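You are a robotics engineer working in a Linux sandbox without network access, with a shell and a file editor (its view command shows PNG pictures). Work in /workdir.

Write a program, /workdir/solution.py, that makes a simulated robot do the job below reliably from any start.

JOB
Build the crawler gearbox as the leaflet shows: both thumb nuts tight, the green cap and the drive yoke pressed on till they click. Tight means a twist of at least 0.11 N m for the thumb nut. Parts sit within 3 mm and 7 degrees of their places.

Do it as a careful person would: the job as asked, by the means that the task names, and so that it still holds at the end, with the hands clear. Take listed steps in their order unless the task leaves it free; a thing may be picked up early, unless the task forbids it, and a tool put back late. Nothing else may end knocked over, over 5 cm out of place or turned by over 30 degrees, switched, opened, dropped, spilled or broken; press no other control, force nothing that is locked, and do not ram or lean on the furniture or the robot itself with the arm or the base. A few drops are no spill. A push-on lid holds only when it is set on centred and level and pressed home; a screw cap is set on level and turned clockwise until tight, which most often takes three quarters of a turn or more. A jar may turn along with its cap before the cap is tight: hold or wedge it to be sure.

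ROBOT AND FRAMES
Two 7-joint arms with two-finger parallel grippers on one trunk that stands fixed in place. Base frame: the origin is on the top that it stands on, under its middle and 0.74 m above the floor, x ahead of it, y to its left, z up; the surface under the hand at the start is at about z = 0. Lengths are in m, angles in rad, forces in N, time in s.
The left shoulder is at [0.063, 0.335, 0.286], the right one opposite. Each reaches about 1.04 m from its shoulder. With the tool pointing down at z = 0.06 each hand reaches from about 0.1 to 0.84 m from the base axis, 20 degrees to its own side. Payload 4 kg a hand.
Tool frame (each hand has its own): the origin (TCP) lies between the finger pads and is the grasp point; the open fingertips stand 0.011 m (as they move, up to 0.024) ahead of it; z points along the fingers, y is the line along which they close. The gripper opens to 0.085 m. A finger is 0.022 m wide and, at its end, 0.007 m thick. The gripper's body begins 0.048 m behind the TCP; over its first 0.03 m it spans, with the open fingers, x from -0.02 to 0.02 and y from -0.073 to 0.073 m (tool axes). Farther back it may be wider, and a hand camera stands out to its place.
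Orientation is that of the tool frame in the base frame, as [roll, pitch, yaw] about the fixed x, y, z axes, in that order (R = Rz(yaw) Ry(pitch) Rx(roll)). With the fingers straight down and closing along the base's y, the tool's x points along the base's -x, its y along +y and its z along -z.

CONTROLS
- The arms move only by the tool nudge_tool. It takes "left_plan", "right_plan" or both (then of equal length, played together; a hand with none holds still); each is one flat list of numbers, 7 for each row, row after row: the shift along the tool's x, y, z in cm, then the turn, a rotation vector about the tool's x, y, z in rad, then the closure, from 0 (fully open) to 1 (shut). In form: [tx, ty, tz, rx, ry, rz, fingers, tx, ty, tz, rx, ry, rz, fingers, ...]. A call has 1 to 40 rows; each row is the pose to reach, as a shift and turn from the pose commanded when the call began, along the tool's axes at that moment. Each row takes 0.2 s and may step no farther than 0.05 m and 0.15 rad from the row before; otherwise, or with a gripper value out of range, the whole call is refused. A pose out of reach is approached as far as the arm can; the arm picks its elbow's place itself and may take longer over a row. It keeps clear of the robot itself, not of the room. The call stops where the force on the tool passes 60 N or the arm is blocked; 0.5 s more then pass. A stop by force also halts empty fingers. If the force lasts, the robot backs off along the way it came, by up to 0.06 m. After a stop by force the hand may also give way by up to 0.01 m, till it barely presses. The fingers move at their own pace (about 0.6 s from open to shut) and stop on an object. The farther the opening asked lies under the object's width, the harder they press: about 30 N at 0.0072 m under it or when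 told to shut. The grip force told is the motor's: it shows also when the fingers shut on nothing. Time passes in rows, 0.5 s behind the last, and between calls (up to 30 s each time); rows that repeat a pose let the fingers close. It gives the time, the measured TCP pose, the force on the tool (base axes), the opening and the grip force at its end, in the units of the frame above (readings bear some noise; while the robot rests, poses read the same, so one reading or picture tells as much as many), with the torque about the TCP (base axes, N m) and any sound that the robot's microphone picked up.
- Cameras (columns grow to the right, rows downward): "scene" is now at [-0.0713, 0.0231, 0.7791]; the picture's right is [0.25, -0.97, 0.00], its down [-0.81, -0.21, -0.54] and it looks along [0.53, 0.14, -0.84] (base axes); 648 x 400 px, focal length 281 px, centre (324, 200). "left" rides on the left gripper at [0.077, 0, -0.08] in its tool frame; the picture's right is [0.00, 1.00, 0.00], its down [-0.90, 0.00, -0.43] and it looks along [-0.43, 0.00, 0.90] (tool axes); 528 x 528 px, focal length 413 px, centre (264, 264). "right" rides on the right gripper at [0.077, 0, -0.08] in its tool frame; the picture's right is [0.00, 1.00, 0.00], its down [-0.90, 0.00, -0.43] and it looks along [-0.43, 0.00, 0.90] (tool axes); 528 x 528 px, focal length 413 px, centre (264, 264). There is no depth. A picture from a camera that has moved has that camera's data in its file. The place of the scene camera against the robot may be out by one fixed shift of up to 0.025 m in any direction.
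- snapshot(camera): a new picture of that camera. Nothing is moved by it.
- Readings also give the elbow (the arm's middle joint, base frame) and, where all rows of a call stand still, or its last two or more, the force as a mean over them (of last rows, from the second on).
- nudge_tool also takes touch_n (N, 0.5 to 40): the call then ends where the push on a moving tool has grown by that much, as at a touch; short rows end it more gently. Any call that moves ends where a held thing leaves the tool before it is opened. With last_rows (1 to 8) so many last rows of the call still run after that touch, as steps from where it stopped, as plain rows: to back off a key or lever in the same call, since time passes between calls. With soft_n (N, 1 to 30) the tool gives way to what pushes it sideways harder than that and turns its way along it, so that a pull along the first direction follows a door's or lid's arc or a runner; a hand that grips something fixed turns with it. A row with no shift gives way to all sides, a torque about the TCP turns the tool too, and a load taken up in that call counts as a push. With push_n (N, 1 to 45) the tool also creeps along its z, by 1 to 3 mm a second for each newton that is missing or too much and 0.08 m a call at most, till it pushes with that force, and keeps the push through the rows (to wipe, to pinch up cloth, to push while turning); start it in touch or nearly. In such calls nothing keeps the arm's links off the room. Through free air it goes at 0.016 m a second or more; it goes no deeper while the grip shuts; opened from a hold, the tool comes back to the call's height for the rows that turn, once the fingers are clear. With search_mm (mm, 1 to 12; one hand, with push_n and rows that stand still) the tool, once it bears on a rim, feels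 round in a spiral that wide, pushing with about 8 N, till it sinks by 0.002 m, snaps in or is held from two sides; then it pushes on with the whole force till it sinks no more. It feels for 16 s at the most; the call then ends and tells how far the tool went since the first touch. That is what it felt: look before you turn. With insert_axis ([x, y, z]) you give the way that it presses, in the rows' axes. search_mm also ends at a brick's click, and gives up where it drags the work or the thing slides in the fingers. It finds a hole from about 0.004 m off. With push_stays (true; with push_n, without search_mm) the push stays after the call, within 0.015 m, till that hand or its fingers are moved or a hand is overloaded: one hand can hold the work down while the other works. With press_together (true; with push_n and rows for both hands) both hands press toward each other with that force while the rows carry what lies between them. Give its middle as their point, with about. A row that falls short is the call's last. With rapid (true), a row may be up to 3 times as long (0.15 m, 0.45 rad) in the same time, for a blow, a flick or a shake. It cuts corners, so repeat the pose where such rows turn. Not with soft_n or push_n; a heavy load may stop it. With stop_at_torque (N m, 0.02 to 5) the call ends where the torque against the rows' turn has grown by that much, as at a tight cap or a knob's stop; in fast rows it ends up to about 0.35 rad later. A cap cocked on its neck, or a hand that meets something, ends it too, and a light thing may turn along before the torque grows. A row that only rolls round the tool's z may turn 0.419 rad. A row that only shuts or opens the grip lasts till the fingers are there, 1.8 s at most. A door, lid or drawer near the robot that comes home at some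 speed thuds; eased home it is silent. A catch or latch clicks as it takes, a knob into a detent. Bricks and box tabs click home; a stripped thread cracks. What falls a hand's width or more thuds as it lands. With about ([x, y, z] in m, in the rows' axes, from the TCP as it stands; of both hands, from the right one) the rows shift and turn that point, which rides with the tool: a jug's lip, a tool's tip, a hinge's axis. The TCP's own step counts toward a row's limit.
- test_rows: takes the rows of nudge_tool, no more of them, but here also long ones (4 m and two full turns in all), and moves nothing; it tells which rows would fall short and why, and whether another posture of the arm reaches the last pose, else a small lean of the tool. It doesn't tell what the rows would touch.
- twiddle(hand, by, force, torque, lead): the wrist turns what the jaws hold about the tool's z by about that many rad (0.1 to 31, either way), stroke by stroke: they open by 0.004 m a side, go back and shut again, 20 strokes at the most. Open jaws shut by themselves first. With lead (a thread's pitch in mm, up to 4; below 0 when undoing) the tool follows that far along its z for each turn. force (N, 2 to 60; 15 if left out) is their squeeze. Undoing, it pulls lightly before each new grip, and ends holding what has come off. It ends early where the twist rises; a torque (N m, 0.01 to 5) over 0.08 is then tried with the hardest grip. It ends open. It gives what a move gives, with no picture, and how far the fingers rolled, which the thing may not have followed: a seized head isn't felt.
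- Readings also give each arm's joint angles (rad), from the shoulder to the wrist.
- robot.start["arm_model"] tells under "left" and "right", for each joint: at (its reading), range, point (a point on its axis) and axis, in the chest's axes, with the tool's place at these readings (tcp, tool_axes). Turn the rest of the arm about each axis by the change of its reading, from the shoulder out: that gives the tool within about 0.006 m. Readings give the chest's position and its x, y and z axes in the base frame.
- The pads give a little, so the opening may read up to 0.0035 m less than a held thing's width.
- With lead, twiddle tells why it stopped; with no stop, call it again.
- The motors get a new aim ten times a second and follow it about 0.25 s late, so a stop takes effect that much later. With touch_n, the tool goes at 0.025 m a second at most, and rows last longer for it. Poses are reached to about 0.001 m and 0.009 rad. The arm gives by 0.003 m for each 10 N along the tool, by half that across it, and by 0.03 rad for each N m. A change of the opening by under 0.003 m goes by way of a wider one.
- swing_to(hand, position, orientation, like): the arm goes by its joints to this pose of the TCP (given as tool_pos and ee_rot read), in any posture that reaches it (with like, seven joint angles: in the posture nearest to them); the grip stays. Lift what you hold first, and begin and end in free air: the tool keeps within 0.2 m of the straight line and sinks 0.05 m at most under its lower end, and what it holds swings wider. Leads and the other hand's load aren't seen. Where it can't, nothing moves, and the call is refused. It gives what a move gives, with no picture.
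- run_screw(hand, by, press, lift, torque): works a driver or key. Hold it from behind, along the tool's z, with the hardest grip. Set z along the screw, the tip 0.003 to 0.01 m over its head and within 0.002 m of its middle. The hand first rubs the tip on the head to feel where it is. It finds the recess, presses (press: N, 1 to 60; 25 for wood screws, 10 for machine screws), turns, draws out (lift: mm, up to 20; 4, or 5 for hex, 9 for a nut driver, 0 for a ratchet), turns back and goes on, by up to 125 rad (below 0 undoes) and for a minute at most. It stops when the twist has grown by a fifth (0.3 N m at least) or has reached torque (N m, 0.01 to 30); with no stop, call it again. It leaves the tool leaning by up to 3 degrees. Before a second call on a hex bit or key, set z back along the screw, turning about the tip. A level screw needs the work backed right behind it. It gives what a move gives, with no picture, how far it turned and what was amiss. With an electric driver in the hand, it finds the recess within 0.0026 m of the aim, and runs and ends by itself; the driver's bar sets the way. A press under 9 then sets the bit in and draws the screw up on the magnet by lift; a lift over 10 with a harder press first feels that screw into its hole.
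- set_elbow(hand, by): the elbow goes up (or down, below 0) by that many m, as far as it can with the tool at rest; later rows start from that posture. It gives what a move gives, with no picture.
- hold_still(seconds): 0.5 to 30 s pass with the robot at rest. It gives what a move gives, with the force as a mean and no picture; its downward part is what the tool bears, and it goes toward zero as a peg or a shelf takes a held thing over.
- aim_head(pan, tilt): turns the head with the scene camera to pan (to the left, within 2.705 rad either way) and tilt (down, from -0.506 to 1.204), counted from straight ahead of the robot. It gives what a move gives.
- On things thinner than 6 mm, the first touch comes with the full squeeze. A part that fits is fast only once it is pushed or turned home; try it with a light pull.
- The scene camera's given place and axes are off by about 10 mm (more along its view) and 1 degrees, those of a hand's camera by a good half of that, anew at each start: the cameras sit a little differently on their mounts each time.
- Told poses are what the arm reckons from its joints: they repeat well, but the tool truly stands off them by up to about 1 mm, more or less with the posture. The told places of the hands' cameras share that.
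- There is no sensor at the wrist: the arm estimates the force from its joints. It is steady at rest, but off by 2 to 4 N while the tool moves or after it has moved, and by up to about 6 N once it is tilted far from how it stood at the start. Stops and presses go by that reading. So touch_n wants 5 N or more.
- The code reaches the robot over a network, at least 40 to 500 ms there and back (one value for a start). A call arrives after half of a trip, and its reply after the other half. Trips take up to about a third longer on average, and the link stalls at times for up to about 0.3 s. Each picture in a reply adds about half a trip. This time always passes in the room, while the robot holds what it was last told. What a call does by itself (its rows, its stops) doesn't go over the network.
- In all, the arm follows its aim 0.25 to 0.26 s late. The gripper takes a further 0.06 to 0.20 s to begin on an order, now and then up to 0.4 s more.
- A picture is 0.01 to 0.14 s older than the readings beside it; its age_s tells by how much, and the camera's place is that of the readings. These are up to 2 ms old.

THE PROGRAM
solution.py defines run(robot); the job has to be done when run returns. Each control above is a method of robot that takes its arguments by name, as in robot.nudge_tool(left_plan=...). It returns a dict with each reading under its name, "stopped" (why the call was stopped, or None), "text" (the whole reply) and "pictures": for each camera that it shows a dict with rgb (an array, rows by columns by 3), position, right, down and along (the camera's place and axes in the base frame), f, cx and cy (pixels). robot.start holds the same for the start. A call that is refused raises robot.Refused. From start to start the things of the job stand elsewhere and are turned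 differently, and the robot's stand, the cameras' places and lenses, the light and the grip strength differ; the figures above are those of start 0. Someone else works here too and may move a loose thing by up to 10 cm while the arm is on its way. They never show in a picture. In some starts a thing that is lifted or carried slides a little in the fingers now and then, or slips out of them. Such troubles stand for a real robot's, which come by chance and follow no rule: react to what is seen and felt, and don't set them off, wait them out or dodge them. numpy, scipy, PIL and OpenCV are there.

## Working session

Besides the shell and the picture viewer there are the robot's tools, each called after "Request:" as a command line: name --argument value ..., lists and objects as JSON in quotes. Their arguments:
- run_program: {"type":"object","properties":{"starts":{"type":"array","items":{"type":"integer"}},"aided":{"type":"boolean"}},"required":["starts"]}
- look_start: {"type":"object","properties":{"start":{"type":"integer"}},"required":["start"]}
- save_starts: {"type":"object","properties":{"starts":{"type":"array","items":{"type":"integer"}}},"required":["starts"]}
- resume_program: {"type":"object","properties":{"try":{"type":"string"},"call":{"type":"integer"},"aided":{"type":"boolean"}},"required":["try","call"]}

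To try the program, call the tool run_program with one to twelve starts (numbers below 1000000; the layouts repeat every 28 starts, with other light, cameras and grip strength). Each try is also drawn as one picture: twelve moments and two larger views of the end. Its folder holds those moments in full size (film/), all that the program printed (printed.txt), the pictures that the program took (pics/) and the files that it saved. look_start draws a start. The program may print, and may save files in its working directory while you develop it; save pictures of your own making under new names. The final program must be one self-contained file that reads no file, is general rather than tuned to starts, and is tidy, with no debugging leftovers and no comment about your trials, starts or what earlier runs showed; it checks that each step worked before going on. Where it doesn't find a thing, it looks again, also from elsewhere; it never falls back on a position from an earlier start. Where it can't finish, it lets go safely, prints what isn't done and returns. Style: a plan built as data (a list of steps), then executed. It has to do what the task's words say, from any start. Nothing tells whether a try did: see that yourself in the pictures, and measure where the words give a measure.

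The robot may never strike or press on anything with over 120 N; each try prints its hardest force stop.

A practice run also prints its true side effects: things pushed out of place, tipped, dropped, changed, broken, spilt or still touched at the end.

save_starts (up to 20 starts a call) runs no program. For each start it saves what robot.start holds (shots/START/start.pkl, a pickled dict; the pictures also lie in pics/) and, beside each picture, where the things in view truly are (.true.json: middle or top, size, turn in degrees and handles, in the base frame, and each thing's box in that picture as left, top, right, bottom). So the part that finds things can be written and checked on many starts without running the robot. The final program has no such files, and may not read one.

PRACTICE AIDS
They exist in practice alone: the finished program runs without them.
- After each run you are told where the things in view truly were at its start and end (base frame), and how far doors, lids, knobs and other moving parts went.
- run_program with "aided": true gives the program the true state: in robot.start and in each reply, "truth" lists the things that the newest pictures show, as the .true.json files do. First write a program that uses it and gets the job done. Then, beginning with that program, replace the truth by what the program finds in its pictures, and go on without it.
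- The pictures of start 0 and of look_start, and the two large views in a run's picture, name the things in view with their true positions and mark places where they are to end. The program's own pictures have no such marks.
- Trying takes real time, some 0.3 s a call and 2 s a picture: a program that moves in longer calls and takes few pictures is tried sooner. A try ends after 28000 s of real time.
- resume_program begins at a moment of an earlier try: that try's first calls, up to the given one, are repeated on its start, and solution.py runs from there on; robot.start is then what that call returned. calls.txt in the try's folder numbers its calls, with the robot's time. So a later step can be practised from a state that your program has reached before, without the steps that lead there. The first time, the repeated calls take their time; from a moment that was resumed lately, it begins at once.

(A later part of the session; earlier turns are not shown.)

```bash
cd /workdir; cat src/00_head* src/10_parts* src/20_vision*
```

```text
"""Builds the crawler gearbox as its leaflet shows.

Both hands survey the table and calibrate their cameras on the gearbox's base. Each step of
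PLAN then fetches one part, watches it in the fingers on its way, feels it onto its seat,
fastens it if it is a nut or a snap-on part, and checks the result in a picture.
"""

import itertools
import re
from dataclasses import astuple, dataclass, field, replace
from functools import cached_property, partial
from operator import attrgetter

import cv2
import numpy as np
from scipy import ndimage
from scipy.optimize import least_squares
from scipy.spatial import cKDTree
from scipy.spatial.transform import Rotation

MM = 0.001
AHEAD, LEFT, UP = np.eye(3)
ZERO = np.zeros(3)
QUARTER = np.pi / 2


class Trouble(Exception):
    """Something did not go as it should; the step may be tried again."""


def within(value, limits):
    return (value >= limits[0]) & (value <= limits[1])


def first_of(items):
    return next(filter(None, items), None)


def wrap(angle):
    return (angle + np.pi) % (2 * np.pi) - np.pi


def nearest(angle, period, wanted):
    """The angle, give or take whole periods, that lies nearest to the one wanted."""
    return angle + period * np.round((wanted - angle) / period)


def heading(angle):
    return np.stack([np.cos(angle), np.sin(angle), np.zeros_like(angle)], axis=-1)


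CIRCLE = heading(np.arange(24) * np.pi / 12)


def spread(low, high, step=4 * MM):
    return np.linspace(low, high, int(np.ceil((high - low) / step)) + 1)


def table_grid(step):
    x, y = np.meshgrid(np.arange(-0.1, 0.75, step), np.arange(-0.6, 0.6, step), indexing="ij")
    return np.stack([x, y, np.zeros_like(x)], axis=-1)


def bearing_of(vector):
    return np.arctan2(vector[1], vector[0])


def turned(yaw, tilt=0.0):
    """Axes whose z is tilted from the upright toward the bearing yaw."""
    cy, sy, ct, st = np.cos(yaw), np.sin(yaw), np.cos(tilt), np.sin(tilt)
    return np.array([[cy * ct, -sy, cy * st], [sy * ct, cy, sy * st], [-st, 0.0, ct]])


def apart(one, other):
    """The level distance between two points."""
    return np.hypot(one[0] - other[0], one[1] - other[1])


@dataclass(frozen=True)
class Frame:
    """Where a thing is: the middle of its foot, and its axes."""
    origin: np.ndarray
    axes: np.ndarray

    @property
    def yaw(self):
        return bearing_of(self.axes[:, 1]) - np.pi / 2

    def at(self, local):
        return self.origin + np.asarray(local) @ self.axes.T

    def local(self, points):
        return (points - self.origin) @ self.axes

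    def carrying(self, inner):
        """The frame that is given in this one's axes."""
        return Frame(self.at(inner.origin), self.axes @ inner.axes)

    def relative(self, other):
        """Another frame, given in this one's axes."""
        return Frame(self.local(other.origin), self.axes.T @ other.axes)

    def moved(self, shift):
        return Frame(self.origin + shift, self.axes)


def cylinder(place, radius, height):
    """Points on the wall and the top of an upright cylinder."""
    circle = heading(spread(0, 2 * np.pi, 4 * MM / radius))
    wall = [place + radius * circle + z * UP for z in spread(0, height)]
    return np.concatenate(wall + [place + r * circle + height * UP for r in spread(0, radius)])


def block(place, length, width, height):
    """Points that fill a block standing on a place."""
    sides = spread(-length / 2, length / 2), spread(-width / 2, width / 2), spread(0, height, 6 * MM)
    return place + np.stack(np.meshgrid(*sides), axis=-1).reshape(-1, 3)


# ---------------------------------------------------------------------------
# The parts and the plan
# ---------------------------------------------------------------------------

RED, NOT_RED, WARM = (1, -1, 0), (-1, 1, 0), (1, 0, -1)
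DARK, LIGHT = (-0.33, -0.33, -0.33), (0.33, 0.33, 0.33)
ANY = (-9, 9)


@dataclass(frozen=True)
class Edge:
    """An edge that shows in pictures, in mm. The tone is a mix of colours that is higher inside
    the edge than outside (None: any change). Of a circle "all" shows, or its "near" or "far"
    arc; a "wall" is a cylinder's two outlines from z up to top; a "line" runs along y."""
    radius: float
    z: float
    tone: tuple = None
    arc: str = "all"
    teeth: int = 0
    top: float = 0.0
    x: float = 0.0
    y: float = 0.0


@dataclass(frozen=True)
class Patch:
    """How a part looks from afar: ranges of its tones, its width in mm and its middle's redness."""
    red: tuple
    blue: tuple
    light: tuple
    width: tuple = ANY
    middle: tuple = ANY

    def matches(self, view):
        """The pixels of a view that have its colour."""
        return np.all(list(map(within, view.tones, (self.red, self.blue, self.light))), axis=0)


@dataclass(frozen=True, eq=False)
class Kind:
    """A kind of part. Its body is made of discs (radius, from z, to z; in mm); the fingers take
    the first, with their tips at the height tip above its foot. Marks are edges that show only
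    at times; signs are edges that tell its ends apart where its shape does not."""
    name: str
    width: float
    tip: float
    body: tuple
    edges: tuple
    patch: Patch
    rest: float = 0.0
    length: float = 0.0
    marks: tuple = ()
    signs: tuple = ()
    reversible: bool = False

    @cached_property
    def height(self):
        return max(top for _, _, top in self.body) * MM

    @cached_property
    def flat(self):
        return self.width > 1.3 * self.height

    @cached_property
    def hulls(self):
        """The corner points of each convex piece of its body."""
        box = np.array(list(itertools.product((-0.5, 0.5), (-0.5, 0.5), (0,)))) * (self.length, self.width, 0)
        return [np.concatenate([(box if self.length else radius * MM * CIRCLE) + z * MM * UP for z in ends])
                for radius, *ends in self.body]

    @cached_property
    def corners(self):
        return np.concatenate(self.hulls)

    @cached_property
    def reach(self):
        """How far it extends from its middle."""
        return np.linalg.norm(self.corners - self.height / 2 * UP, axis=1).max()

    @cached_property
    def skin(self):
        if self.length:
            return block(ZERO, self.length, self.width, self.height)
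        return np.concatenate([cylinder(low * MM * UP, radius * MM, (top - low) * MM) for radius, low, top in self.body])


@dataclass(eq=False)
class Part:
    """A part on the table. One that is astray does not stand upright where parts are kept."""
    kind: Kind
    frame: Frame
    clarity: float = 0.0
    astray: bool = False
    examined: bool = False

    @property
    def outline(self):
        return self.frame.at(self.kind.skin)

    @property
    def middle(self):
        return self.frame.at(self.kind.height / 2 * UP)


@dataclass(frozen=True)
class Step:
    """One part's way into the gearbox: its place along the base, the height of its foot when it
    is home, the height of the pin or pocket that it goes onto, and what makes it fast."""
    name: str
    kind: Kind
    x: float
    seat: float
    mouth: float
    fastening: str = None


def shaft(name, length, tone, patch, grooved):
    edges = (Edge(3, length), Edge(4, length - 1, tone, "far"), Edge(3.8, 17, tone, "wall", top=length - 2))
    groove = tuple(Edge(3.8, length - depth, None, "near") for depth in (4.4, 5.6) if grooved)
    return Kind(name, 8 * MM, (length - 18) * MM, ((4, length - 28, length), (4, 0, length - 28)), edges, patch,
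                rest=6 * MM, marks=(Edge(4, 1, tone, "near"),), signs=groove, reversible=not grooved)


def rings(z):
    return tuple(Edge(radius, z, x=x / MM) for x in POCKETS for radius in (14.0, 11.65))


POCKETS = FIRST, MIDDLE, OUTPUT = -37.5 * MM, -7.5 * MM, 37.5 * MM
STUDS = (-82.5 * MM, 82.5 * MM)
SOCKETS = (-45 * MM, 0.0, 45 * MM)
SCREWS = tuple(Edge(3, z, DARK, x=x, y=y * side) for side in (-1, 1) for x, y, z in
               ((-64.5, 23, 17.1), (65.5, 23, 17.1), (-102, 34, 9.1), (102, 34, 9.1)))
BASE_EDGES = SCREWS + rings(20)
PRONGS = tuple(edge for x in (-7, -4.7, 4.7, 7) for edge in (
    Edge(2.5, 24.3, arc="line", x=x), Edge(0, 15, arc="wall", top=21, x=x, y=-4.5),
    Edge(0, 15, arc="wall", top=21, x=x, y=4.5)))

BEARING = Kind("bearing", 22 * MM, 3.2 * MM, ((11, 0, 7),),
               (Edge(9, 7, RED), Edge(6.2, 7, NOT_RED)),
               Patch((0.25, 9), (-0.25, 0.3), ANY, (14, 27), (-9, 0.62)), reversible=True)
LONG_SHAFT = shaft("long shaft", 66, None, Patch((0.03, 0.25), (-0.1, 0.3), (-0.9, 9)), grooved=True)
SHORT_SHAFT = shaft("short shaft", 45, DARK, Patch((-0.1, 0.2), (-0.05, 0.35), (-9, -0.3)), grooved=False)
OUTPUT_SHAFT = shaft("output shaft", 56, WARM, Patch((0.08, 0.5), (-1.2, -0.2), ANY), grooved=True)
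SMALL_GEAR = Kind("small gear", 20 * MM, 3 * MM, ((10.7, 0, 15),),
                  (Edge(4.8, 14.6, DARK), Edge(7.2, 14.5, LIGHT, "near"),
                   Edge(11.1, 13.6, WARM, "far", 16), Edge(11.1, 1, WARM, "near", 16)),
                  Patch((0.1, 0.45), (-1.2, -0.35), ANY, (20, 34)), reversible=True)
IDLER_GEAR = Kind("idler gear", 39 * MM, 3 * MM, ((20.7, 0, 15),),
                  (Edge(4.3, 14.5, DARK), Edge(8.75, 14.6, LIGHT, "near"), Edge(14.85, 13.8, DARK, "far"),
                   Edge(21.3, 13.8, LIGHT, "all", 32)),
                  Patch((0.06, 0.25), (-0.15, 0.06), (0.0, 9), (37, 52)), reversible=True)
LARGE_GEAR = Kind("large gear", 49 * MM, 3 * MM, ((25.5, 0, 15),),
                  (Edge(4.5, 14.7, DARK), Edge(8.7, 14.7, LIGHT, "near"), Edge(19.4, 14.3, None, "far"),
                   Edge(25.8, 14.3, DARK, "far", 40), Edge(25.9, 1.3, DARK, "near", 40)),
                  Patch((-0.05, 0.15), (0.07, 0.3), (-9, -0.3), (44, 62)), reversible=True)
SPACER = Kind("spacer", 15 * MM, 6 * MM, ((7.6, 0, 24),),
              (Edge(3.6, 24), Edge(7.8, 24, RED, "far"), Edge(7.8, 4, RED, "wall", top=22),
               Edge(7.6, 0, RED, "near")),
              Patch((0.25, 9), (-0.25, 0.3), ANY, (14, 30), (0.42, 9)), reversible=True)
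BRIDGE = Kind("bridge", 34 * MM, 1 * MM, ((17, 0, 8),),
              rings(9.7) + tuple(Edge(3.4, 6, DARK, x=x / MM) for x in STUDS),
              Patch((-9, -0.1), (0.25, 9), ANY), rest=11 * MM, length=190 * MM)
NUT = Kind("thumb nut", 24 * MM, 7 * MM, ((11.8, 7, 17), (6.5, 0, 7)),
           (Edge(3.25, 17.2, DARK), Edge(11.85, 17.2, DARK, "far", 30), Edge(11.8, 7, DARK, "near", 30)),
           Patch((-0.05, 0.15), (0.05, 0.3), (-9, -0.45), (19, 31)))
SPUR_GEAR = Kind("spur gear", 49 * MM, 2.5 * MM, ((25.2, 0, 12),),
                 (Edge(4.1, 11.3, DARK), Edge(8.5, 11.3, LIGHT, "near"), Edge(19.9, 10.5, DARK, "far"),
                  Edge(25.5, 10.5, WARM, "far", 62), Edge(25.4, 1, WARM, "near", 62)),
                 Patch((0.4, 9), (-1.2, -0.25), ANY, (45, 62)), reversible=True)
YOKE = Kind("drive yoke", 17 * MM, 3 * MM, ((8.5, 0, 13.3), (6.5, 13.3, 24.3)),
            (Edge(8.55, 13.3), Edge(8.1, 0, None, "near"), Edge(8.5, 2, None, "wall", top=12)),
            Patch((0.03, 0.18), (0.02, 0.18), (-0.45, 9), (12, 26)), marks=PRONGS)
CAP = Kind("green cap", 18 * MM, 4 * MM, ((8.9, 0, 13), (7.4, 13, 15)),
           (Edge(8.85, 13, None, "far"), Edge(7.15, 15), Edge(8.7, -0.3, None, "near"),
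            Edge(8.85, 2, None, "wall", top=12)),
           Patch((-0.9, -0.2), (-0.7, -0.12), ANY, (16, 28)), signs=(Edge(4.2, 0, DARK), Edge(7.15, 15)))
RACK = Patch((0.04, 0.2), (0.045, 0.22), (-9, 0.1))
PAPER = Patch((0.06, 9), (-0.12, 0.12), (-0.15, 9))
LOOSE_KINDS = (BEARING, SMALL_GEAR, IDLER_GEAR, LARGE_GEAR, SPACER, NUT, SPUR_GEAR, YOKE, CAP)

PLAN = [
    Step("first lower bearing", BEARING, FIRST, 16 * MM, 20 * MM),
    Step("middle lower bearing", BEARING, MIDDLE, 16 * MM, 20 * MM),
    Step("output lower bearing", BEARING, OUTPUT, 16 * MM, 20 * MM),
    Step("long shaft", LONG_SHAFT, FIRST, 8 * MM, 23 * MM),
    Step("short shaft", SHORT_SHAFT, MIDDLE, 8 * MM, 23 * MM),
    Step("output shaft", OUTPUT_SHAFT, OUTPUT, 8 * MM, 23 * MM),
    Step("small gear", SMALL_GEAR, FIRST, 23 * MM, 74 * MM),
    Step("idler gear", IDLER_GEAR, MIDDLE, 23 * MM, 53 * MM),
    Step("large gear", LARGE_GEAR, OUTPUT, 23 * MM, 64 * MM),
    Step("first spacer", SPACER, STUDS[0], 16 * MM, 62 * MM),
    Step("second spacer", SPACER, STUDS[1], 16 * MM, 62 * MM),
    Step("bridge", BRIDGE, 0.0, 40 * MM, 74 * MM),
    Step("first upper bearing", BEARING, FIRST, 46 * MM, 74 * MM),
    Step("middle upper bearing", BEARING, MIDDLE, 46 * MM, 53 * MM),
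    Step("output upper bearing", BEARING, OUTPUT, 46 * MM, 64 * MM),
    Step("first thumb nut", NUT, STUDS[0], 46 * MM, 62 * MM, "screw"),
    Step("second thumb nut", NUT, STUDS[1], 46 * MM, 62 * MM, "screw"),
    Step("spur gear", SPUR_GEAR, FIRST, 53 * MM, 74 * MM),
    Step("drive yoke", YOKE, OUTPUT, 53 * MM, 64 * MM, "snap"),
    Step("green cap", CAP, FIRST, 65 * MM, 74 * MM, "snap"),
]


# ---------------------------------------------------------------------------
# Pictures
# ---------------------------------------------------------------------------

class View:
    """A hand camera's picture, with the camera's place corrected by the hand's mount."""

    def __init__(self, picture, mount):
        self.rgb = picture["rgb"]
        self.image = cv2.GaussianBlur(self.rgb.astype(np.float32), (0, 0), 0.6)
        self.focal = picture["f"]
        self.centre = np.array([picture["cx"], picture["cy"]]) - 0.5
        axes = np.stack([picture["right"], picture["down"], picture["along"]], axis=1)
        self.told = Frame(np.array(picture["position"], float), Rotation.from_matrix(axes).as_matrix())
        self.set_mount(mount)

    def set_mount(self, mount):
        self.eye = self.told.at(mount[:3])
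        self.axes = self.told.axes @ Rotation.from_rotvec(mount[3:]).as_matrix()

    def project(self, points):
        local = (points - self.eye) @ self.axes
        return self.centre + self.focal * local[..., :2] / np.maximum(local[..., 2:], 1e-3)

    def on_level(self, pixels, z):
        """The points at height z that are seen at these pixels."""
        flat = (np.asarray(pixels, float) - self.centre) / self.focal
        rays = np.concatenate([flat, np.ones_like(flat[..., :1])], axis=-1) @ self.axes.T
        return self.eye + rays * (z - self.eye[2]) / np.minimum(rays[..., 2:], -1e-3)

    def shows(self, pixels, border=3):
        size = np.array(self.rgb.shape[1::-1])
        return np.all((pixels >= border) & (pixels < size - 1 - border), axis=-1)

    def lookup(self, layer, pixels):
        """A layer's values at these pixels; zero outside the picture."""
        seen = self.shows(pixels, 0)
        columns, rows = np.moveaxis(np.rint(pixels * seen[..., None]).astype(int), -1, 0)
        return layer[rows, columns] * seen

    def sample(self, pixels):
        flat = pixels.reshape(-1, pixels.shape[-2], 2).astype(np.float32)
        values = cv2.remap(self.image, flat, None, cv2.INTER_CUBIC, borderMode=cv2.BORDER_REPLICATE)
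        return values.reshape(pixels.shape[:-1] + (3,))

    @cached_property
    def tones(self):
        """Redness, blueness and lightness of each pixel, as log ratios to the table's own."""
        logs = np.log(cv2.GaussianBlur(self.image, (0, 0), 0.7) + 4)
        red, blue, light = logs[..., 0] - logs[..., 1], logs[..., 2] - logs[..., 1], logs[..., 1]
        table = ((red > -0.3) & (red < -0.03) & (blue > -0.2) & (blue < 0.12)
                 & (red + 0.6 * blue < -0.075) & (light > 3.8))
        if table.sum() < 500:
            table = np.ones_like(table)
        return tuple(tone - np.median(tone[table]) for tone in (red, blue, light))

    @cached_property
    def bare_table(self):
        red, blue, light = self.tones
        return (np.hypot(red, blue) < 0.06) & (light > -1.0)


# ---------------------------------------------------------------------------
# Fitting a known shape to the edges in pictures
# ---------------------------------------------------------------------------

def trace(edge, eye):
    """Points along an edge with outward normals and tangents, all in the part's own frame."""
    centre, radius = np.array([edge.x, edge.y, edge.z]) * MM, edge.radius * MM
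    if edge.arc == "line":
        points = centre + np.linspace(-radius, radius, 6)[:, None] * LEFT
        return points[:, None], np.tile(AHEAD, (6, 1)), np.tile(LEFT, (6, 1))
    toward = bearing_of(eye - centre)
    grazing = np.arccos(min(1.0, radius / max(apart(eye, centre), 1e-6)))
    if edge.arc == "wall":
        count = 14 if grazing > 1.0 else 0
        rise = np.tile(np.linspace(0, (edge.top - edge.z) * MM, count), 2)
        normals = heading(toward + np.repeat([grazing, -grazing], count))
        points = centre + radius * normals + rise[:, None] * UP
        return points[:, None], normals, np.tile(UP, (2 * count, 1))
    count = edge.teeth or 40
    angles = np.arange(count) * 2 * np.pi / count
    near = np.abs(wrap(angles - toward)) < grazing
    angles = angles[{"all": near | ~near, "near": near, "far": ~near}[edge.arc]]
    across = np.linspace(-np.pi, np.pi, 9) / count if edge.teeth else np.zeros(1)
    return centre + radius * heading(angles[:, None] + across), heading(angles), heading(angles + QUARTER)


def sight(view, edge, frame):
    """The points of an edge that lie in a view, and the outward direction in the picture at each."""
    points, normals, tangents = trace(edge, frame.local(view.eye))
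    points = frame.at(points)
    middle = points[:, points.shape[1] // 2]
    pixels = view.project(middle)
    along = view.project(middle + 1e-4 * tangents @ frame.axes.T) - pixels
    outward = np.stack([along[:, 1], -along[:, 0]], axis=1)
    outward /= np.linalg.norm(outward, axis=1, keepdims=True) + 1e-12
    away = view.project(middle + 1e-4 * normals @ frame.axes.T) - pixels
    outward *= np.sign((away * outward).sum(axis=1, keepdims=True))
    seen = view.shows(pixels)
    return points[seen], outward[seen]


def slopes_at(view, edge, pixels, outward):
    """The picture's slope across an edge, for each of its points and each of the places tried.
    Of a toothed edge the tips count."""
    inner, outer = (view.sample(pixels + side * outward[:, None, None]) for side in (-0.5, 0.5))
    if edge.tone is None:
        return np.linalg.norm(inner[:, 0] - outer[:, 0], axis=-1) / 1.7
    return (inner @ np.float32(edge.tone)).max(axis=1) - (outer @ np.float32(edge.tone)).max(axis=1)


def sightings_of(views, edges, frame):
    found = [(view, edge, *sight(view, edge, frame)) for view in views for edge in edges]
    return [item for item in found if len(item[2])]


def votes(views, edges, frame, moves):
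    """How well the edges meet those in the views, for each of these shifts of their frame."""
    total = np.zeros(len(moves))
    for view, edge, points, outward in sightings_of(views, edges, frame):
        slopes = slopes_at(view, edge, view.project(points[:, :, None] + moves), outward)
        total += np.sqrt(np.clip(slopes, 0, 40)).sum(axis=0)
    return total


def fit(views, edges, frame, motions, span=3 * MM):
    """Move a shape by the given motions till its edges lie on those in the views. The first
    two motions are searched over the span. Gives its frame and the share of edge points met."""
    motions = np.array(motions, float)
    if span:
        pixel = min(np.linalg.norm(view.eye - frame.origin) / view.focal for view in views)
        searched = motions[:2, :3]
        moves = np.array(list(itertools.product(spread(-span, span, pixel), repeat=len(searched)))) @ searched
        frame = frame.moved(moves[votes(views, edges, frame, moves).argmax()])

    share = 0.0
    for reach, scale in ((3, 1.5), (2.5, 1.0), (2, 0.6), (2, 0.4), (2, 0.4)):
        offsets, rates, slopes = np.arange(-reach, reach + 0.1, 0.5), [], []
        for view, edge, points, outward in sightings_of(views, edges, frame):
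            middle = points[:, points.shape[1] // 2]
            nudged = [middle + 1e-5 * (m[:3] + np.cross(m[3:], middle - frame.origin)) for m in motions]
            rates += list(1e5 * ((view.project(np.array(nudged)) - view.project(middle)) * outward).sum(axis=2).T)
            pixels = view.project(points)[:, :, None] + outward[:, None, None] * offsets[:, None]
            slopes += list(slopes_at(view, edge, pixels, outward))
        if len(rates) < 8:
            return frame, 0.0
        rates, slopes = np.array(rates), np.array(slopes)
        rows, peak = np.arange(len(slopes)), slopes[:, 1:-1].argmax(axis=1) + 1
        before, top, after = (slopes[rows, peak + i] for i in (-1, 0, 1))
        real = (top >= before) & (top >= after) & (top > 2.0)
        misses = offsets[peak] + 0.25 * (before - after) / np.minimum(before - 2 * top + after, -1e-6)
        misses = np.where(real, misses, 0.0)
        weights = real * np.clip(top / 8, 0, 1) / (1 + (misses / scale) ** 2)
        normal = rates.T @ (rates * weights[:, None]) + np.eye(len(motions)) / (2 * MM) ** 2
        twist = np.linalg.solve(normal, rates.T @ (weights * misses)) @ motions
        frame = Frame(frame.origin + twist[:3], Rotation.from_rotvec(twist[3:]).as_matrix() @ frame.axes)
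        share = np.mean(real & (np.abs(misses) < 0.9))
    return frame, share


def shifts(*directions):
    return [np.concatenate([direction, ZERO]) for direction in directions]


def turns(lever, *axes):
    """Turns, scaled so that one unit of each moves a point at the lever's distance by one unit."""
    return [np.concatenate([ZERO, axis / lever]) for axis in axes]
```

```bash
cd /workdir; cat src/25_find* src/27_strays* src/30_table*
```

```text
# ---------------------------------------------------------------------------
# Finding things from afar
# ---------------------------------------------------------------------------

def blobs(view, mask, thinnest=2):
    """The mask's connected regions that lie wholly in the picture, each with its convex hull."""
    mask = cv2.morphologyEx(mask.astype(np.uint8), cv2.MORPH_CLOSE, np.ones((3, 3), np.uint8))
    mask = ndimage.binary_opening(mask, np.ones((thinnest, thinnest)))
    count, labels, stats, _ = cv2.connectedComponentsWithStats(mask.astype(np.uint8))
    for label in range(1, count):
        x, y, width, height, area = stats[label]
        if area >= 40 and view.shows(np.array([[x, y], [x + width, y + height]]), 1).all():
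            region = labels == label
            yield region, cv2.convexHull(cv2.findNonZero(region.astype(np.uint8)))[:, 0]


def find_loose(view):
    """The loose parts that a view shows standing on the bare table."""
    red, blue, light = view.tones
    vivid = (np.abs(red) > 0.22) | (blue < -0.3)
    regions = list(blobs(view, vivid))
    regions += [blob for blob in blobs(view, ~view.bare_table) if vivid[blob[0]].mean() < 0.08]
    found = []
    for region, hull in regions:
        moments, sides = cv2.moments(hull), cv2.minAreaRect(hull)[1]
        area = moments["m00"] + cv2.arcLength(hull, True) / 2
        if moments["m00"] < 20 or region.sum() < 0.4 * area or max(sides) > 2.2 * min(sides):
            continue
        pixel = np.array([moments["m10"], moments["m01"]]) / moments["m00"]
        ray = view.on_level(pixel, 8 * MM) - view.eye
        depth, distance = ray @ view.axes[:, 2], np.linalg.norm(ray)
        if ray[2] > -0.55 * distance:
            continue
        width = 2 * np.sqrt(area / np.pi * depth / distance) * depth / view.focal / MM
        middle = view.lookup(red, pixel + np.linspace(0.1, 0.6, 6)[:, None, None] * (hull - pixel)).mean()
        looks = (*(np.median(tone[region]) for tone in (red, blue, light)), width, middle)
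        alike = [Part(kind, Frame(view.on_level(pixel, max(7 * MM, 0.55 * kind.height)) * (1, 1, 0), np.eye(3)),
                      clarity=(ray[2] / distance) ** 2 / distance)
                 for kind in LOOSE_KINDS if all(map(within, looks, astuple(kind.patch)))]
        if alike:
            part = max(alike, key=lambda part: fit([view], part.kind.edges, part.frame, shifts(AHEAD, LEFT))[1])
            around = view.project(part.frame.at((part.kind.width / 2 + 12 * MM) * CIRCLE))
            if view.lookup(view.bare_table, around).mean() > 0.45:
                found.append(part)
    return found


def slab_around(points, length, width):
    """The frame of the level slab that these points outline, or None if it is not of this size."""
    (x, y), sides, angle = cv2.minAreaRect(np.float32(points[:, :2] / MM))
    if within(max(sides) - length / MM, (-10, 22)) and within(min(sides) - width / MM, (-6, 12)):
        yaw = np.radians(angle) + (0 if sides[0] > sides[1] else QUARTER)
        return Frame(np.array([x, y, 0.0]) * MM, turned(yaw))
    return None


def right_way_round(views, edges, frame):
    """A plate's frame, turned end for end if its middle ring lies the other way."""
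    middle_ring = [edge for edge in edges if edge.x == MIDDLE / MM]
    ways = frame, Frame(frame.origin, turned(frame.yaw + np.pi))
    return max(ways, key=lambda way: fit(views, middle_ring, way, shifts(AHEAD, LEFT), 0)[1])


def find_plate(view, edges, feet, z, width):
    """The frame of the blue plate of this width, turned the way that its rings lie, or None.
    Its foot is tried at these heights, and its outline lies z above that."""
    hulls = [hull for _, hull in blobs(view, BRIDGE.patch.matches(view), thinnest=5)]
    both_ways = [edge for edge in edges if edge.x != MIDDLE / MM]
    best, found = 0.4, None
    for foot, hull in itertools.product(feet, hulls):
        if best < 0.7 and (slab := slab_around(view.on_level(hull, foot + z), 190 * MM, width)):
            frame = slab.moved(foot * UP)
            for span in (6 * MM, 4 * MM, 3 * MM):
                frame, share = fit([view], both_ways, frame, shifts(AHEAD, LEFT, UP) + turns(0.08, UP), span)
            if share > best:
                best, found = share, frame
    return found and right_way_round([view], edges, found)


def find_base(view):
    return find_plate(view, BASE_EDGES, np.array([0, 7, -7, 14, -14]) * MM, 12 * MM, 60 * MM)


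def find_bridge(view):
    frame = find_plate(view, BRIDGE.edges, [BRIDGE.rest], 4 * MM, BRIDGE.width)
    return [Part(BRIDGE, frame)] if frame else []


def seen_as(look, views, places):
    """Which of the places have this look in any of the views."""
    return np.any([view.lookup(look(view), view.project(places)) for view in views], axis=0)


def find_rack(views):
    """The frame of the grey slab that stands free on the table, pieced together from all views."""
    places = table_grid(2 * MM) + 4 * MM * UP
    bare = seen_as(attrgetter("bare_table"), views, places)
    labels, count = ndimage.label(ndimage.binary_opening(seen_as(RACK.matches, views, places) & ~bare, np.ones((7, 7))))
    for label in range(1, count + 1):
        rack = slab_around(places[labels == label], 141 * MM, 43 * MM)
        near, far = (ndimage.binary_dilation(labels == label, iterations=cells) for cells in (3, 7))
        if rack and bare[far & ~near].mean() > 0.7:
            return rack
    raise Trouble("the shafts' rack is not seen")


def find_shafts(views, rack):
    """The shafts in the rack's sockets: the brass one, and of the others the dark one is short."""
    found = []
    for x in SOCKETS:
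        place = rack.at([x, 0, LONG_SHAFT.rest])
        column = place + np.linspace(25 * MM, 42 * MM, 9)[:, None] * UP
        clear = [view for view in views if view.shows(view.project(column)).all()
                 and seen_as(RACK.matches, [view], place + 14 * MM * CIRCLE).mean() > 0.5]
        if not clear:
            raise Trouble("the shafts are not seen")
        view = min(clear, key=lambda view: apart(view.eye, place))
        tones = [np.median(view.lookup(tone, view.project(column))) for tone in view.tones]
        found.append((tones, Frame(place, np.eye(3))))
    brass, *others = sorted(found, key=lambda item: item[0][1])
    dark, silver = sorted(others, key=lambda item: item[0][2])
    return [Part(OUTPUT_SHAFT, brass[1]), Part(SHORT_SHAFT, dark[1]), Part(LONG_SHAFT, silver[1])]


def find_prongs(views, frame):
    """The yoke's frame, turned so that its x runs from prong to prong."""
    ways = [Frame(frame.origin, turned(yaw)) for yaw in np.radians(np.arange(0, 180, 3))]
    frame = max(ways, key=lambda way: votes(views, PRONGS, way, np.zeros((1, 3)))[0])
    return fit(views, YOKE.edges + PRONGS, frame, shifts(AHEAD, LEFT) + turns(8 * MM, UP), 0)[0]


def find_seated(views, kind, seat):
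    """The frame of a part that the views show in this seat, by its edges and its colour, or None."""
    frame, share = fit(views, kind.edges, seat, shifts(AHEAD, LEFT, UP), 2 * MM)
    radius, _, top = kind.body[0]
    face = frame.at(top * MM * UP + np.linspace(0.5, 0.9, 5)[:, None, None] * radius * MM * CIRCLE)
    coloured = np.mean([view.lookup(kind.patch.matches(view), view.project(face)) for view in views])
    find_seated.last = (frame.origin - seat.origin)[2], share, coloured
    return frame if share > 0.4 and coloured > 0.3 and np.linalg.norm(frame.origin - seat.origin) < 3.5 * MM else None


def screw_sightings(view, base):
    """The base's screws that show clearly in a view, as their places on the base and pixels."""
    base, _ = fit([view], BASE_EDGES, base, shifts(AHEAD, LEFT, UP) + turns(0.08, UP), 2 * MM)
    for screw in SCREWS:
        frame, share = fit([view], [screw], base, shifts(AHEAD, LEFT), 1 * MM)
        place = np.array([screw.x, screw.y, screw.z]) * MM
        pixel = view.project(frame.at(place))
        if share > 0.7 and view.shows(pixel, 12):
            yield view, place, pixel


def calibrate(sightings, base):
    """The camera's mount and the base's frame that explain all sightings of the base's screws."""
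    views = {view for view, _, _ in sightings}
    if len(views) < 3 or len(sightings) < 14:
        raise Trouble("the base's screws are not seen well enough")

    def misses(values):
        frame = Frame(values[6:9], turned(values[9]))
        for view in views:
            view.set_mount(values[:6])
        priors = [values[:3] / (20 * MM), values[3:6] / 0.03, [values[8] / (0.5 * MM)]]
        return np.concatenate([view.project(frame.at(place)) - pixel for view, place, pixel in sightings] + priors)

    guess = np.concatenate([np.zeros(6), base.origin, [base.yaw]])
    result = least_squares(misses, guess, loss="soft_l1", f_scale=0.5, x_scale=0.01)
    if np.median(np.abs(result.fun)) > 0.6:
        raise Trouble("the views of the base do not agree")
    return result.x[:6], Frame(result.x[6:9], turned(result.x[9]))


# ---------------------------------------------------------------------------
# Finding a part that has fallen and lies anyhow
# ---------------------------------------------------------------------------

@dataclass
class Novelty:
    """What is new in a view, and where known things may hide more of it."""
    view: View
    region: np.ndarray
    hidden: np.ndarray
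    corner: np.ndarray = field(default_factory=lambda: np.zeros(2, int))

    @classmethod
    def besides(cls, view, known):
        """Whatever a view shows besides the bare table and these points."""
        pixels = view.project(known)
        columns, rows = np.rint(pixels[view.shows(pixels, 0)]).astype(int).T
        free = np.ones(view.bare_table.shape, np.uint8)
        free[rows, columns] = 0
        hidden = cv2.distanceTransform(free, cv2.DIST_L2, 3) < 3.5 * MM * view.focal / view.eye[2]
        return cls(view, ~view.bare_table & ~hidden, hidden)

    @classmethod
    def since(cls, view, earlier, known):
        """Whatever has come into a view, besides these points, since an earlier view from nearly
        the same place: the pixels whose tones lie outside those that were around them."""
        pixels = np.indices(view.bare_table.shape)[::-1].transpose(1, 2, 0)
        pixels = earlier.project(view.on_level(pixels, 25 * MM))
        changed = np.zeros_like(view.bare_table)
        for now, before, allowed in zip(view.tones, earlier.tones, (0.06, 0.07, 0.55)):
            low, high = (earlier.lookup(limit(before, np.ones((3, 3))), pixels) for limit in (cv2.erode, cv2.dilate))
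            changed |= np.maximum(low - now, now - high) > allowed + 0.15 * np.abs(now)
        novelty = cls.besides(view, known)
        return replace(novelty, region=novelty.region & changed & earlier.shows(pixels))

    def pieces(self, kind):
        """The regions whose size and colour may be this kind of part's, each with its middle."""
        length, width, thickness = np.sort(np.ptp(kind.corners, axis=0))[::-1]
        coloured = kind.patch.matches(self.view)
        for region, hull in blobs(self.view, self.region, thinnest=3):
            middle = hull.mean(axis=0)
            pixel = (self.view.on_level(middle, 20 * MM) - self.view.eye) @ self.view.axes[:, 2] / self.view.focal
            fits = within(region.sum() * pixel ** 2, (0.3 * width * thickness, 3.5 * length * width))
            if fits and coloured[region].mean() > 0.12:
                yield region, middle

    def around(self, kind, place):
        """The piece of it that may belong to a part at about this place, or None."""
        spot, scale = self.view.project(place), self.view.focal / np.linalg.norm(place - self.view.eye)
        regions = [region for region, middle in self.pieces(kind) if apart(middle, spot) < (kind.reach + 0.012) * scale]
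        if not regions:
            return None
        region = ndimage.binary_fill_holes(ndimage.binary_closing(np.any(regions, axis=0), np.ones((5, 5))))
        middle, half = np.array(ndimage.center_of_mass(region)[::-1]), 2 * kind.reach * scale + 8
        low, high = np.maximum(middle - half, 0).astype(int), (middle + half).astype(int)
        window = np.s_[low[1]:high[1], low[0]:high[0]]
        return Novelty(self.view, region[window], (self.hidden | kind.patch.matches(self.view))[window], low)

    @property
    def middle(self):
        return self.corner + ndimage.center_of_mass(self.region)[::-1]

    def overlap(self, kind, frame):
        """The share that this region and the part's outline have in common."""
        drawn = np.zeros(self.region.shape, np.uint8)
        for hull in kind.hulls:
            pixels = 16 * (self.view.project(frame.at(hull)) - self.corner)
            cv2.fillConvexPoly(drawn, cv2.convexHull(pixels.astype(np.int32)), 1, shift=4)
        drawn = drawn.view(bool)
        return np.count_nonzero(drawn & self.region) / np.count_nonzero(self.region | drawn & ~self.hidden)


def places_of(kind, novelties):
    """Where the pieces that may be such a part lie: at the height at which other views agree."""
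    for novelty in novelties:
        for _, middle in novelty.pieces(kind):
            ray = novelty.view.on_level(middle, spread(4 * MM, 84 * MM)[:, None])
            support = sum(other.view.lookup(other.region, other.view.project(ray)).astype(int)
                          for other in novelties if other is not novelty)
            yield np.median(ray[support == support.max()], axis=0) if support.any() else ray[2]


def meeting_point(novelties):
    """The point nearest to the lines of sight through the regions' middles."""
    normal, right = np.zeros((3, 3)), np.zeros(3)
    for novelty in novelties:
        ray = novelty.view.on_level(novelty.middle, 0.0) - novelty.view.eye
        across = np.eye(3) - np.outer(ray, ray) / (ray @ ray)
        normal, right = normal + across, right + across @ novelty.view.eye
    return np.linalg.lstsq(normal, right, rcond=None)[0]


def find_by_edges(kind, novelties, views):
    """The part, more or less upright, whose edges show where the views have something new, or None."""
    novelty = max(novelties, key=lambda novelty: novelty.region.sum())
    ray = novelty.view.on_level(novelty.middle, kind.height / 2 + spread(0, 76 * MM, 2 * MM)[:, None])
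    feet = (ray[:, None] + block(ZERO, 6 * MM, 6 * MM, 0)).reshape(-1, 3) - kind.height / 2 * UP
    frame = Frame(feet[0], np.eye(3))
    frame = frame.moved(feet[votes(views, kind.edges, frame, feet - feet[0]).argmax()] - feet[0])
    upright, share = fit(views, kind.edges, frame, shifts(AHEAD, LEFT, UP))
    frame, motions = upright, shifts(AHEAD, LEFT, UP) + turns(kind.width / 2, AHEAD, LEFT)
    for _ in range(3):
        frame, tilted_share = fit(views, kind.edges, frame, motions, 0)
    astray = tilted_share > share + 0.12
    if not astray:
        frame = upright.moved(-upright.origin[2] * UP * (abs(upright.origin[2]) < 2.5 * MM))
    if max(share, tilted_share) > 0.6 and frame.origin[2] > -1 * MM and novelty.overlap(kind, frame) > 0.5:
        return Part(kind, frame, astray=astray, examined=True)
    return None


def climb(score, values, steps):
    """Change one value at a time, by ever smaller steps, while the score grows."""
    best, steps = score(values), np.diag(steps)[np.nonzero(steps)]
    for scale in (1, 0.5, 0.25, 0.12):
        start = None
        while best != start:
            start = best
            for step in np.concatenate([steps, -steps]) * scale:
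                if (value := score(values + step)) > best:
                    best, values = value, values + step
    return best, values


def find_by_outline(kind, novelties, views):
    """The part whose outline explains what is new in several views, or None. Poses in which a
    part can rest, on an end or on its side, and most of all on the table, are preferred."""
    def frame_of(values, grounded):
        axes = turned(*values[3:])
        frame = Frame(values[:3] - kind.height / 2 * axes[:, 2], axes)
        return frame.moved(-grounded * frame.at(kind.corners)[:, 2].min() * UP)

    def overlap(values, grounded):
        frame = frame_of(values, grounded)
        return np.mean([novelty.overlap(kind, frame) for novelty in novelties])

    middle, options = meeting_point(novelties), []
    guesses = [(tilt, True, grounded) for tilt in (0, QUARTER, np.pi) for grounded in (True, False)]
    guesses += [(tilt, False, False) for tilt in (0.4, 1.0, np.pi - 1.0, np.pi - 0.4)]
    for tilt, resting, grounded in guesses:
        if tilt > QUARTER and kind.reversible or tilt > 0.4 and kind is BRIDGE:
            continue
        score = partial(overlap, grounded=grounded)
        start = max((np.append(middle, [yaw, tilt]) for yaw in np.arange(24) * np.pi / 12), key=score)
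        steps = np.array([2 * MM, 2 * MM, 2 * MM * (not grounded), 0.2, 0.2 * (not resting)])
        for half_turn in (0, np.pi):
            share, values = climb(score, start + (0, 0, 0, half_turn, 0), steps)
            options.append((share + 0.02 * resting + 0.03 * grounded, grounded, values))
    share, grounded, values = max(options, key=lambda option: option[0])
    if share < 0.6:
        return None
    frame = frame_of(values, grounded)
    if kind.signs:
        moves = np.array(list(itertools.product((-0.6, 0, 0.6), (-0.6, 0, 0.6), spread(-1.5, 1.5, 0.3)))) * MM
        ways = frame, frame_of(values * (1, 1, 1, 1, -1) + (0, 0, 0, np.pi, np.pi), grounded)
        frame = max(ways, key=lambda way: votes(views, kind.signs, way, moves @ way.axes.T).max())
    stands = grounded and frame.axes[2, 2] > 0.999 and kind is not BRIDGE
    return Part(kind, frame, astray=not stands, examined=True)


def find_stray(kind, novelties, views):
    """A fallen part. Edges tell best where it is, but not which end is up where both look alike."""
    by_edges = novelties and len(views) > 1 and not (kind.signs or kind.rest) and find_by_edges(kind, novelties, views)
    return by_edges or (find_by_outline(kind, novelties, views) if len(novelties) > 1 else None)


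# ---------------------------------------------------------------------------
# What stands on the table
# ---------------------------------------------------------------------------

CELL = 5 * MM
SHOULDERS = {"left": np.array([0.063, 0.335, 0.286]), "right": np.array([0.063, -0.335, 0.286])}


def robot_body():
    """The head's post with its foot and its overhanging plate, and the arms' pedestals,
    with some of the distance that the robot keeps from itself."""
    return np.concatenate([cylinder(ZERO, 0.052, 0.012), cylinder(ZERO, 0.04, 0.5),
                           block(np.array([0.04, 0, 0.08]), 0.08, 0.05, 0.03)]
                          + [cylinder(place * (1, 1, 0), 0.062, 0.35) for place in SHOULDERS.values()])


def fixtures(base, rack, stand):
    """The gearbox's base with its rings and studs, the shafts' rack and the bridge's stand."""
    pieces = [(base, block(ZERO, 0.216, 0.083, 8 * MM)), (base, block(ZERO, 0.19, 0.06, 16 * MM)),
              (rack, block(ZERO, 0.14, 0.044, 6 * MM)), (stand, block(ZERO, 0.12, 0.012, 5 * MM))]
    pieces += [(base, cylinder(x * AHEAD, 14 * MM, 20 * MM)) for x in POCKETS]
    pieces += [(base, cylinder(x * AHEAD, 3 * MM, 62 * MM)) for x in STUDS]
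    pieces += [(rack, cylinder(x * AHEAD, 8 * MM, 18 * MM)) for x in SOCKETS]
    pieces += [(stand, block(x * AHEAD, 0.012, 0.042, BRIDGE.rest)) for x in (-0.062, 0.062)]
    return np.concatenate([frame.at(points) for frame, points in pieces])


class Table:
    """The loose parts, the parts built in so far, and all else that the hands must keep clear of."""

    def __init__(self):
        self.cells = table_grid(CELL)
        self.loose, self.built = [], []
        self.fixed, self.clutter = robot_body(), np.zeros((0, 3))
        self.rests = []

    def listed(self, kind):
        return [part for part in self.loose if part.kind is kind]

    def rest_of(self, kind):
        """Where the bridge was found on its stand, or a shaft in its socket."""
        return first_of(part.frame for part in self.rests if part.kind is kind)

    def amid_clutter(self, part):
        return np.count_nonzero(np.linalg.norm(self.clutter - part.middle, axis=1) < 0.05) > 150

    def covers(self, place):
        return within(place[:2], (self.cells[0, 0, :2], self.cells[-1, -1, :2])).all()

    def lacks(self, kind):
        known = sum(part.kind is kind for part in self.loose + self.built)
        return known < sum(step.kind is kind for step in PLAN)

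    def map_out(self, views, base, rack):
        """Whatever hides the table and is no part of the job counts as an obstacle: a sheet of
        paper behind the base as a leaflet that leans back, anything else that is wide as a wall."""
        bare, paper = (seen_as(look, views, self.cells) for look in (attrgetter("bare_table"), PAPER.matches))
        self.rests = [replace(part) for part in self.loose if part.kind.rest]
        stand = self.rest_of(BRIDGE).moved(-BRIDGE.rest * UP)
        self.fixed = np.concatenate([robot_body(), fixtures(base, rack, stand)])
        known = cKDTree(self.points()[:, :2]).query(self.cells[..., :2], distance_upper_bound=0.012)[0] < 0.012
        other = ndimage.binary_opening(~bare & ~known, np.ones((2, 2)))
        leaflet = other & ndimage.binary_closing(paper, np.ones((7, 7))) & (self.cells[..., 0] > base.origin[0])
        leaflet = ndimage.binary_opening(leaflet, np.ones((9, 15)))
        behind = np.cumsum(np.cumsum(leaflet, axis=0) > 0, axis=0) * CELL
        slope = ndimage.maximum_filter(2.75 * behind, size=(3, 7))
        sheet = within(slope, (CELL, 0.32))
        wide = ndimage.binary_opening(ndimage.maximum_filter(other, 3), np.ones((27, 27))) & (slope == 0)
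        wall = wide & ~ndimage.binary_erosion(wide)
        high = [self.cells[sheet] + (slope[sheet, None] - drop) * UP for drop in (0.0, 0.007)]
        high += [self.cells[wall] + z * UP for z in spread(0.04, 0.36, 0.01)]
        self.fixed = np.concatenate([self.fixed] + high)
        self.clutter = np.concatenate([self.cells[other] + z * UP for z in (0.0, 0.01, 0.02, 0.03)])

    def note(self, view):
        """Bring the list of loose parts up to date with a view."""
        for part in list(self.loose):
            spot = part.middle + 0.4 * part.kind.width * CIRCLE
            if view.lookup(view.bare_table, view.project(spot)).all() and not part.kind.rest:
                self.loose.remove(part)
        bridge_is_in = any(part.kind is BRIDGE for part in self.built)
        for new in find_loose(view) + ([] if bridge_is_in else find_bridge(view)):
            same = [part for part in self.loose if apart(part.middle, new.middle) < 14 * MM
                    or part.kind is new.kind is BRIDGE]
            if any(apart(new.middle, shoulder) < 0.06 for shoulder in SHOULDERS.values()):
                continue
            if not same:
                self.loose.append(new)
                away = np.linalg.norm((self.clutter - new.middle)[:, :2], axis=1) > new.kind.reach + 8 * MM
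                self.clutter = self.clutter[away]
            elif not same[0].examined and (new.clarity > 0.8 * same[0].clarity or new.kind is same[0].kind):
                same[0].kind, same[0].frame = new.kind, new.frame
                same[0].clarity = max(same[0].clarity, new.clarity)

    def points(self, without=None):
        parts = [part.outline for part in self.loose + self.built if part is not without]
        return np.concatenate([self.fixed, self.clutter] + parts)

    def obstacles(self, without=None):
        return cKDTree(self.points(without))
```

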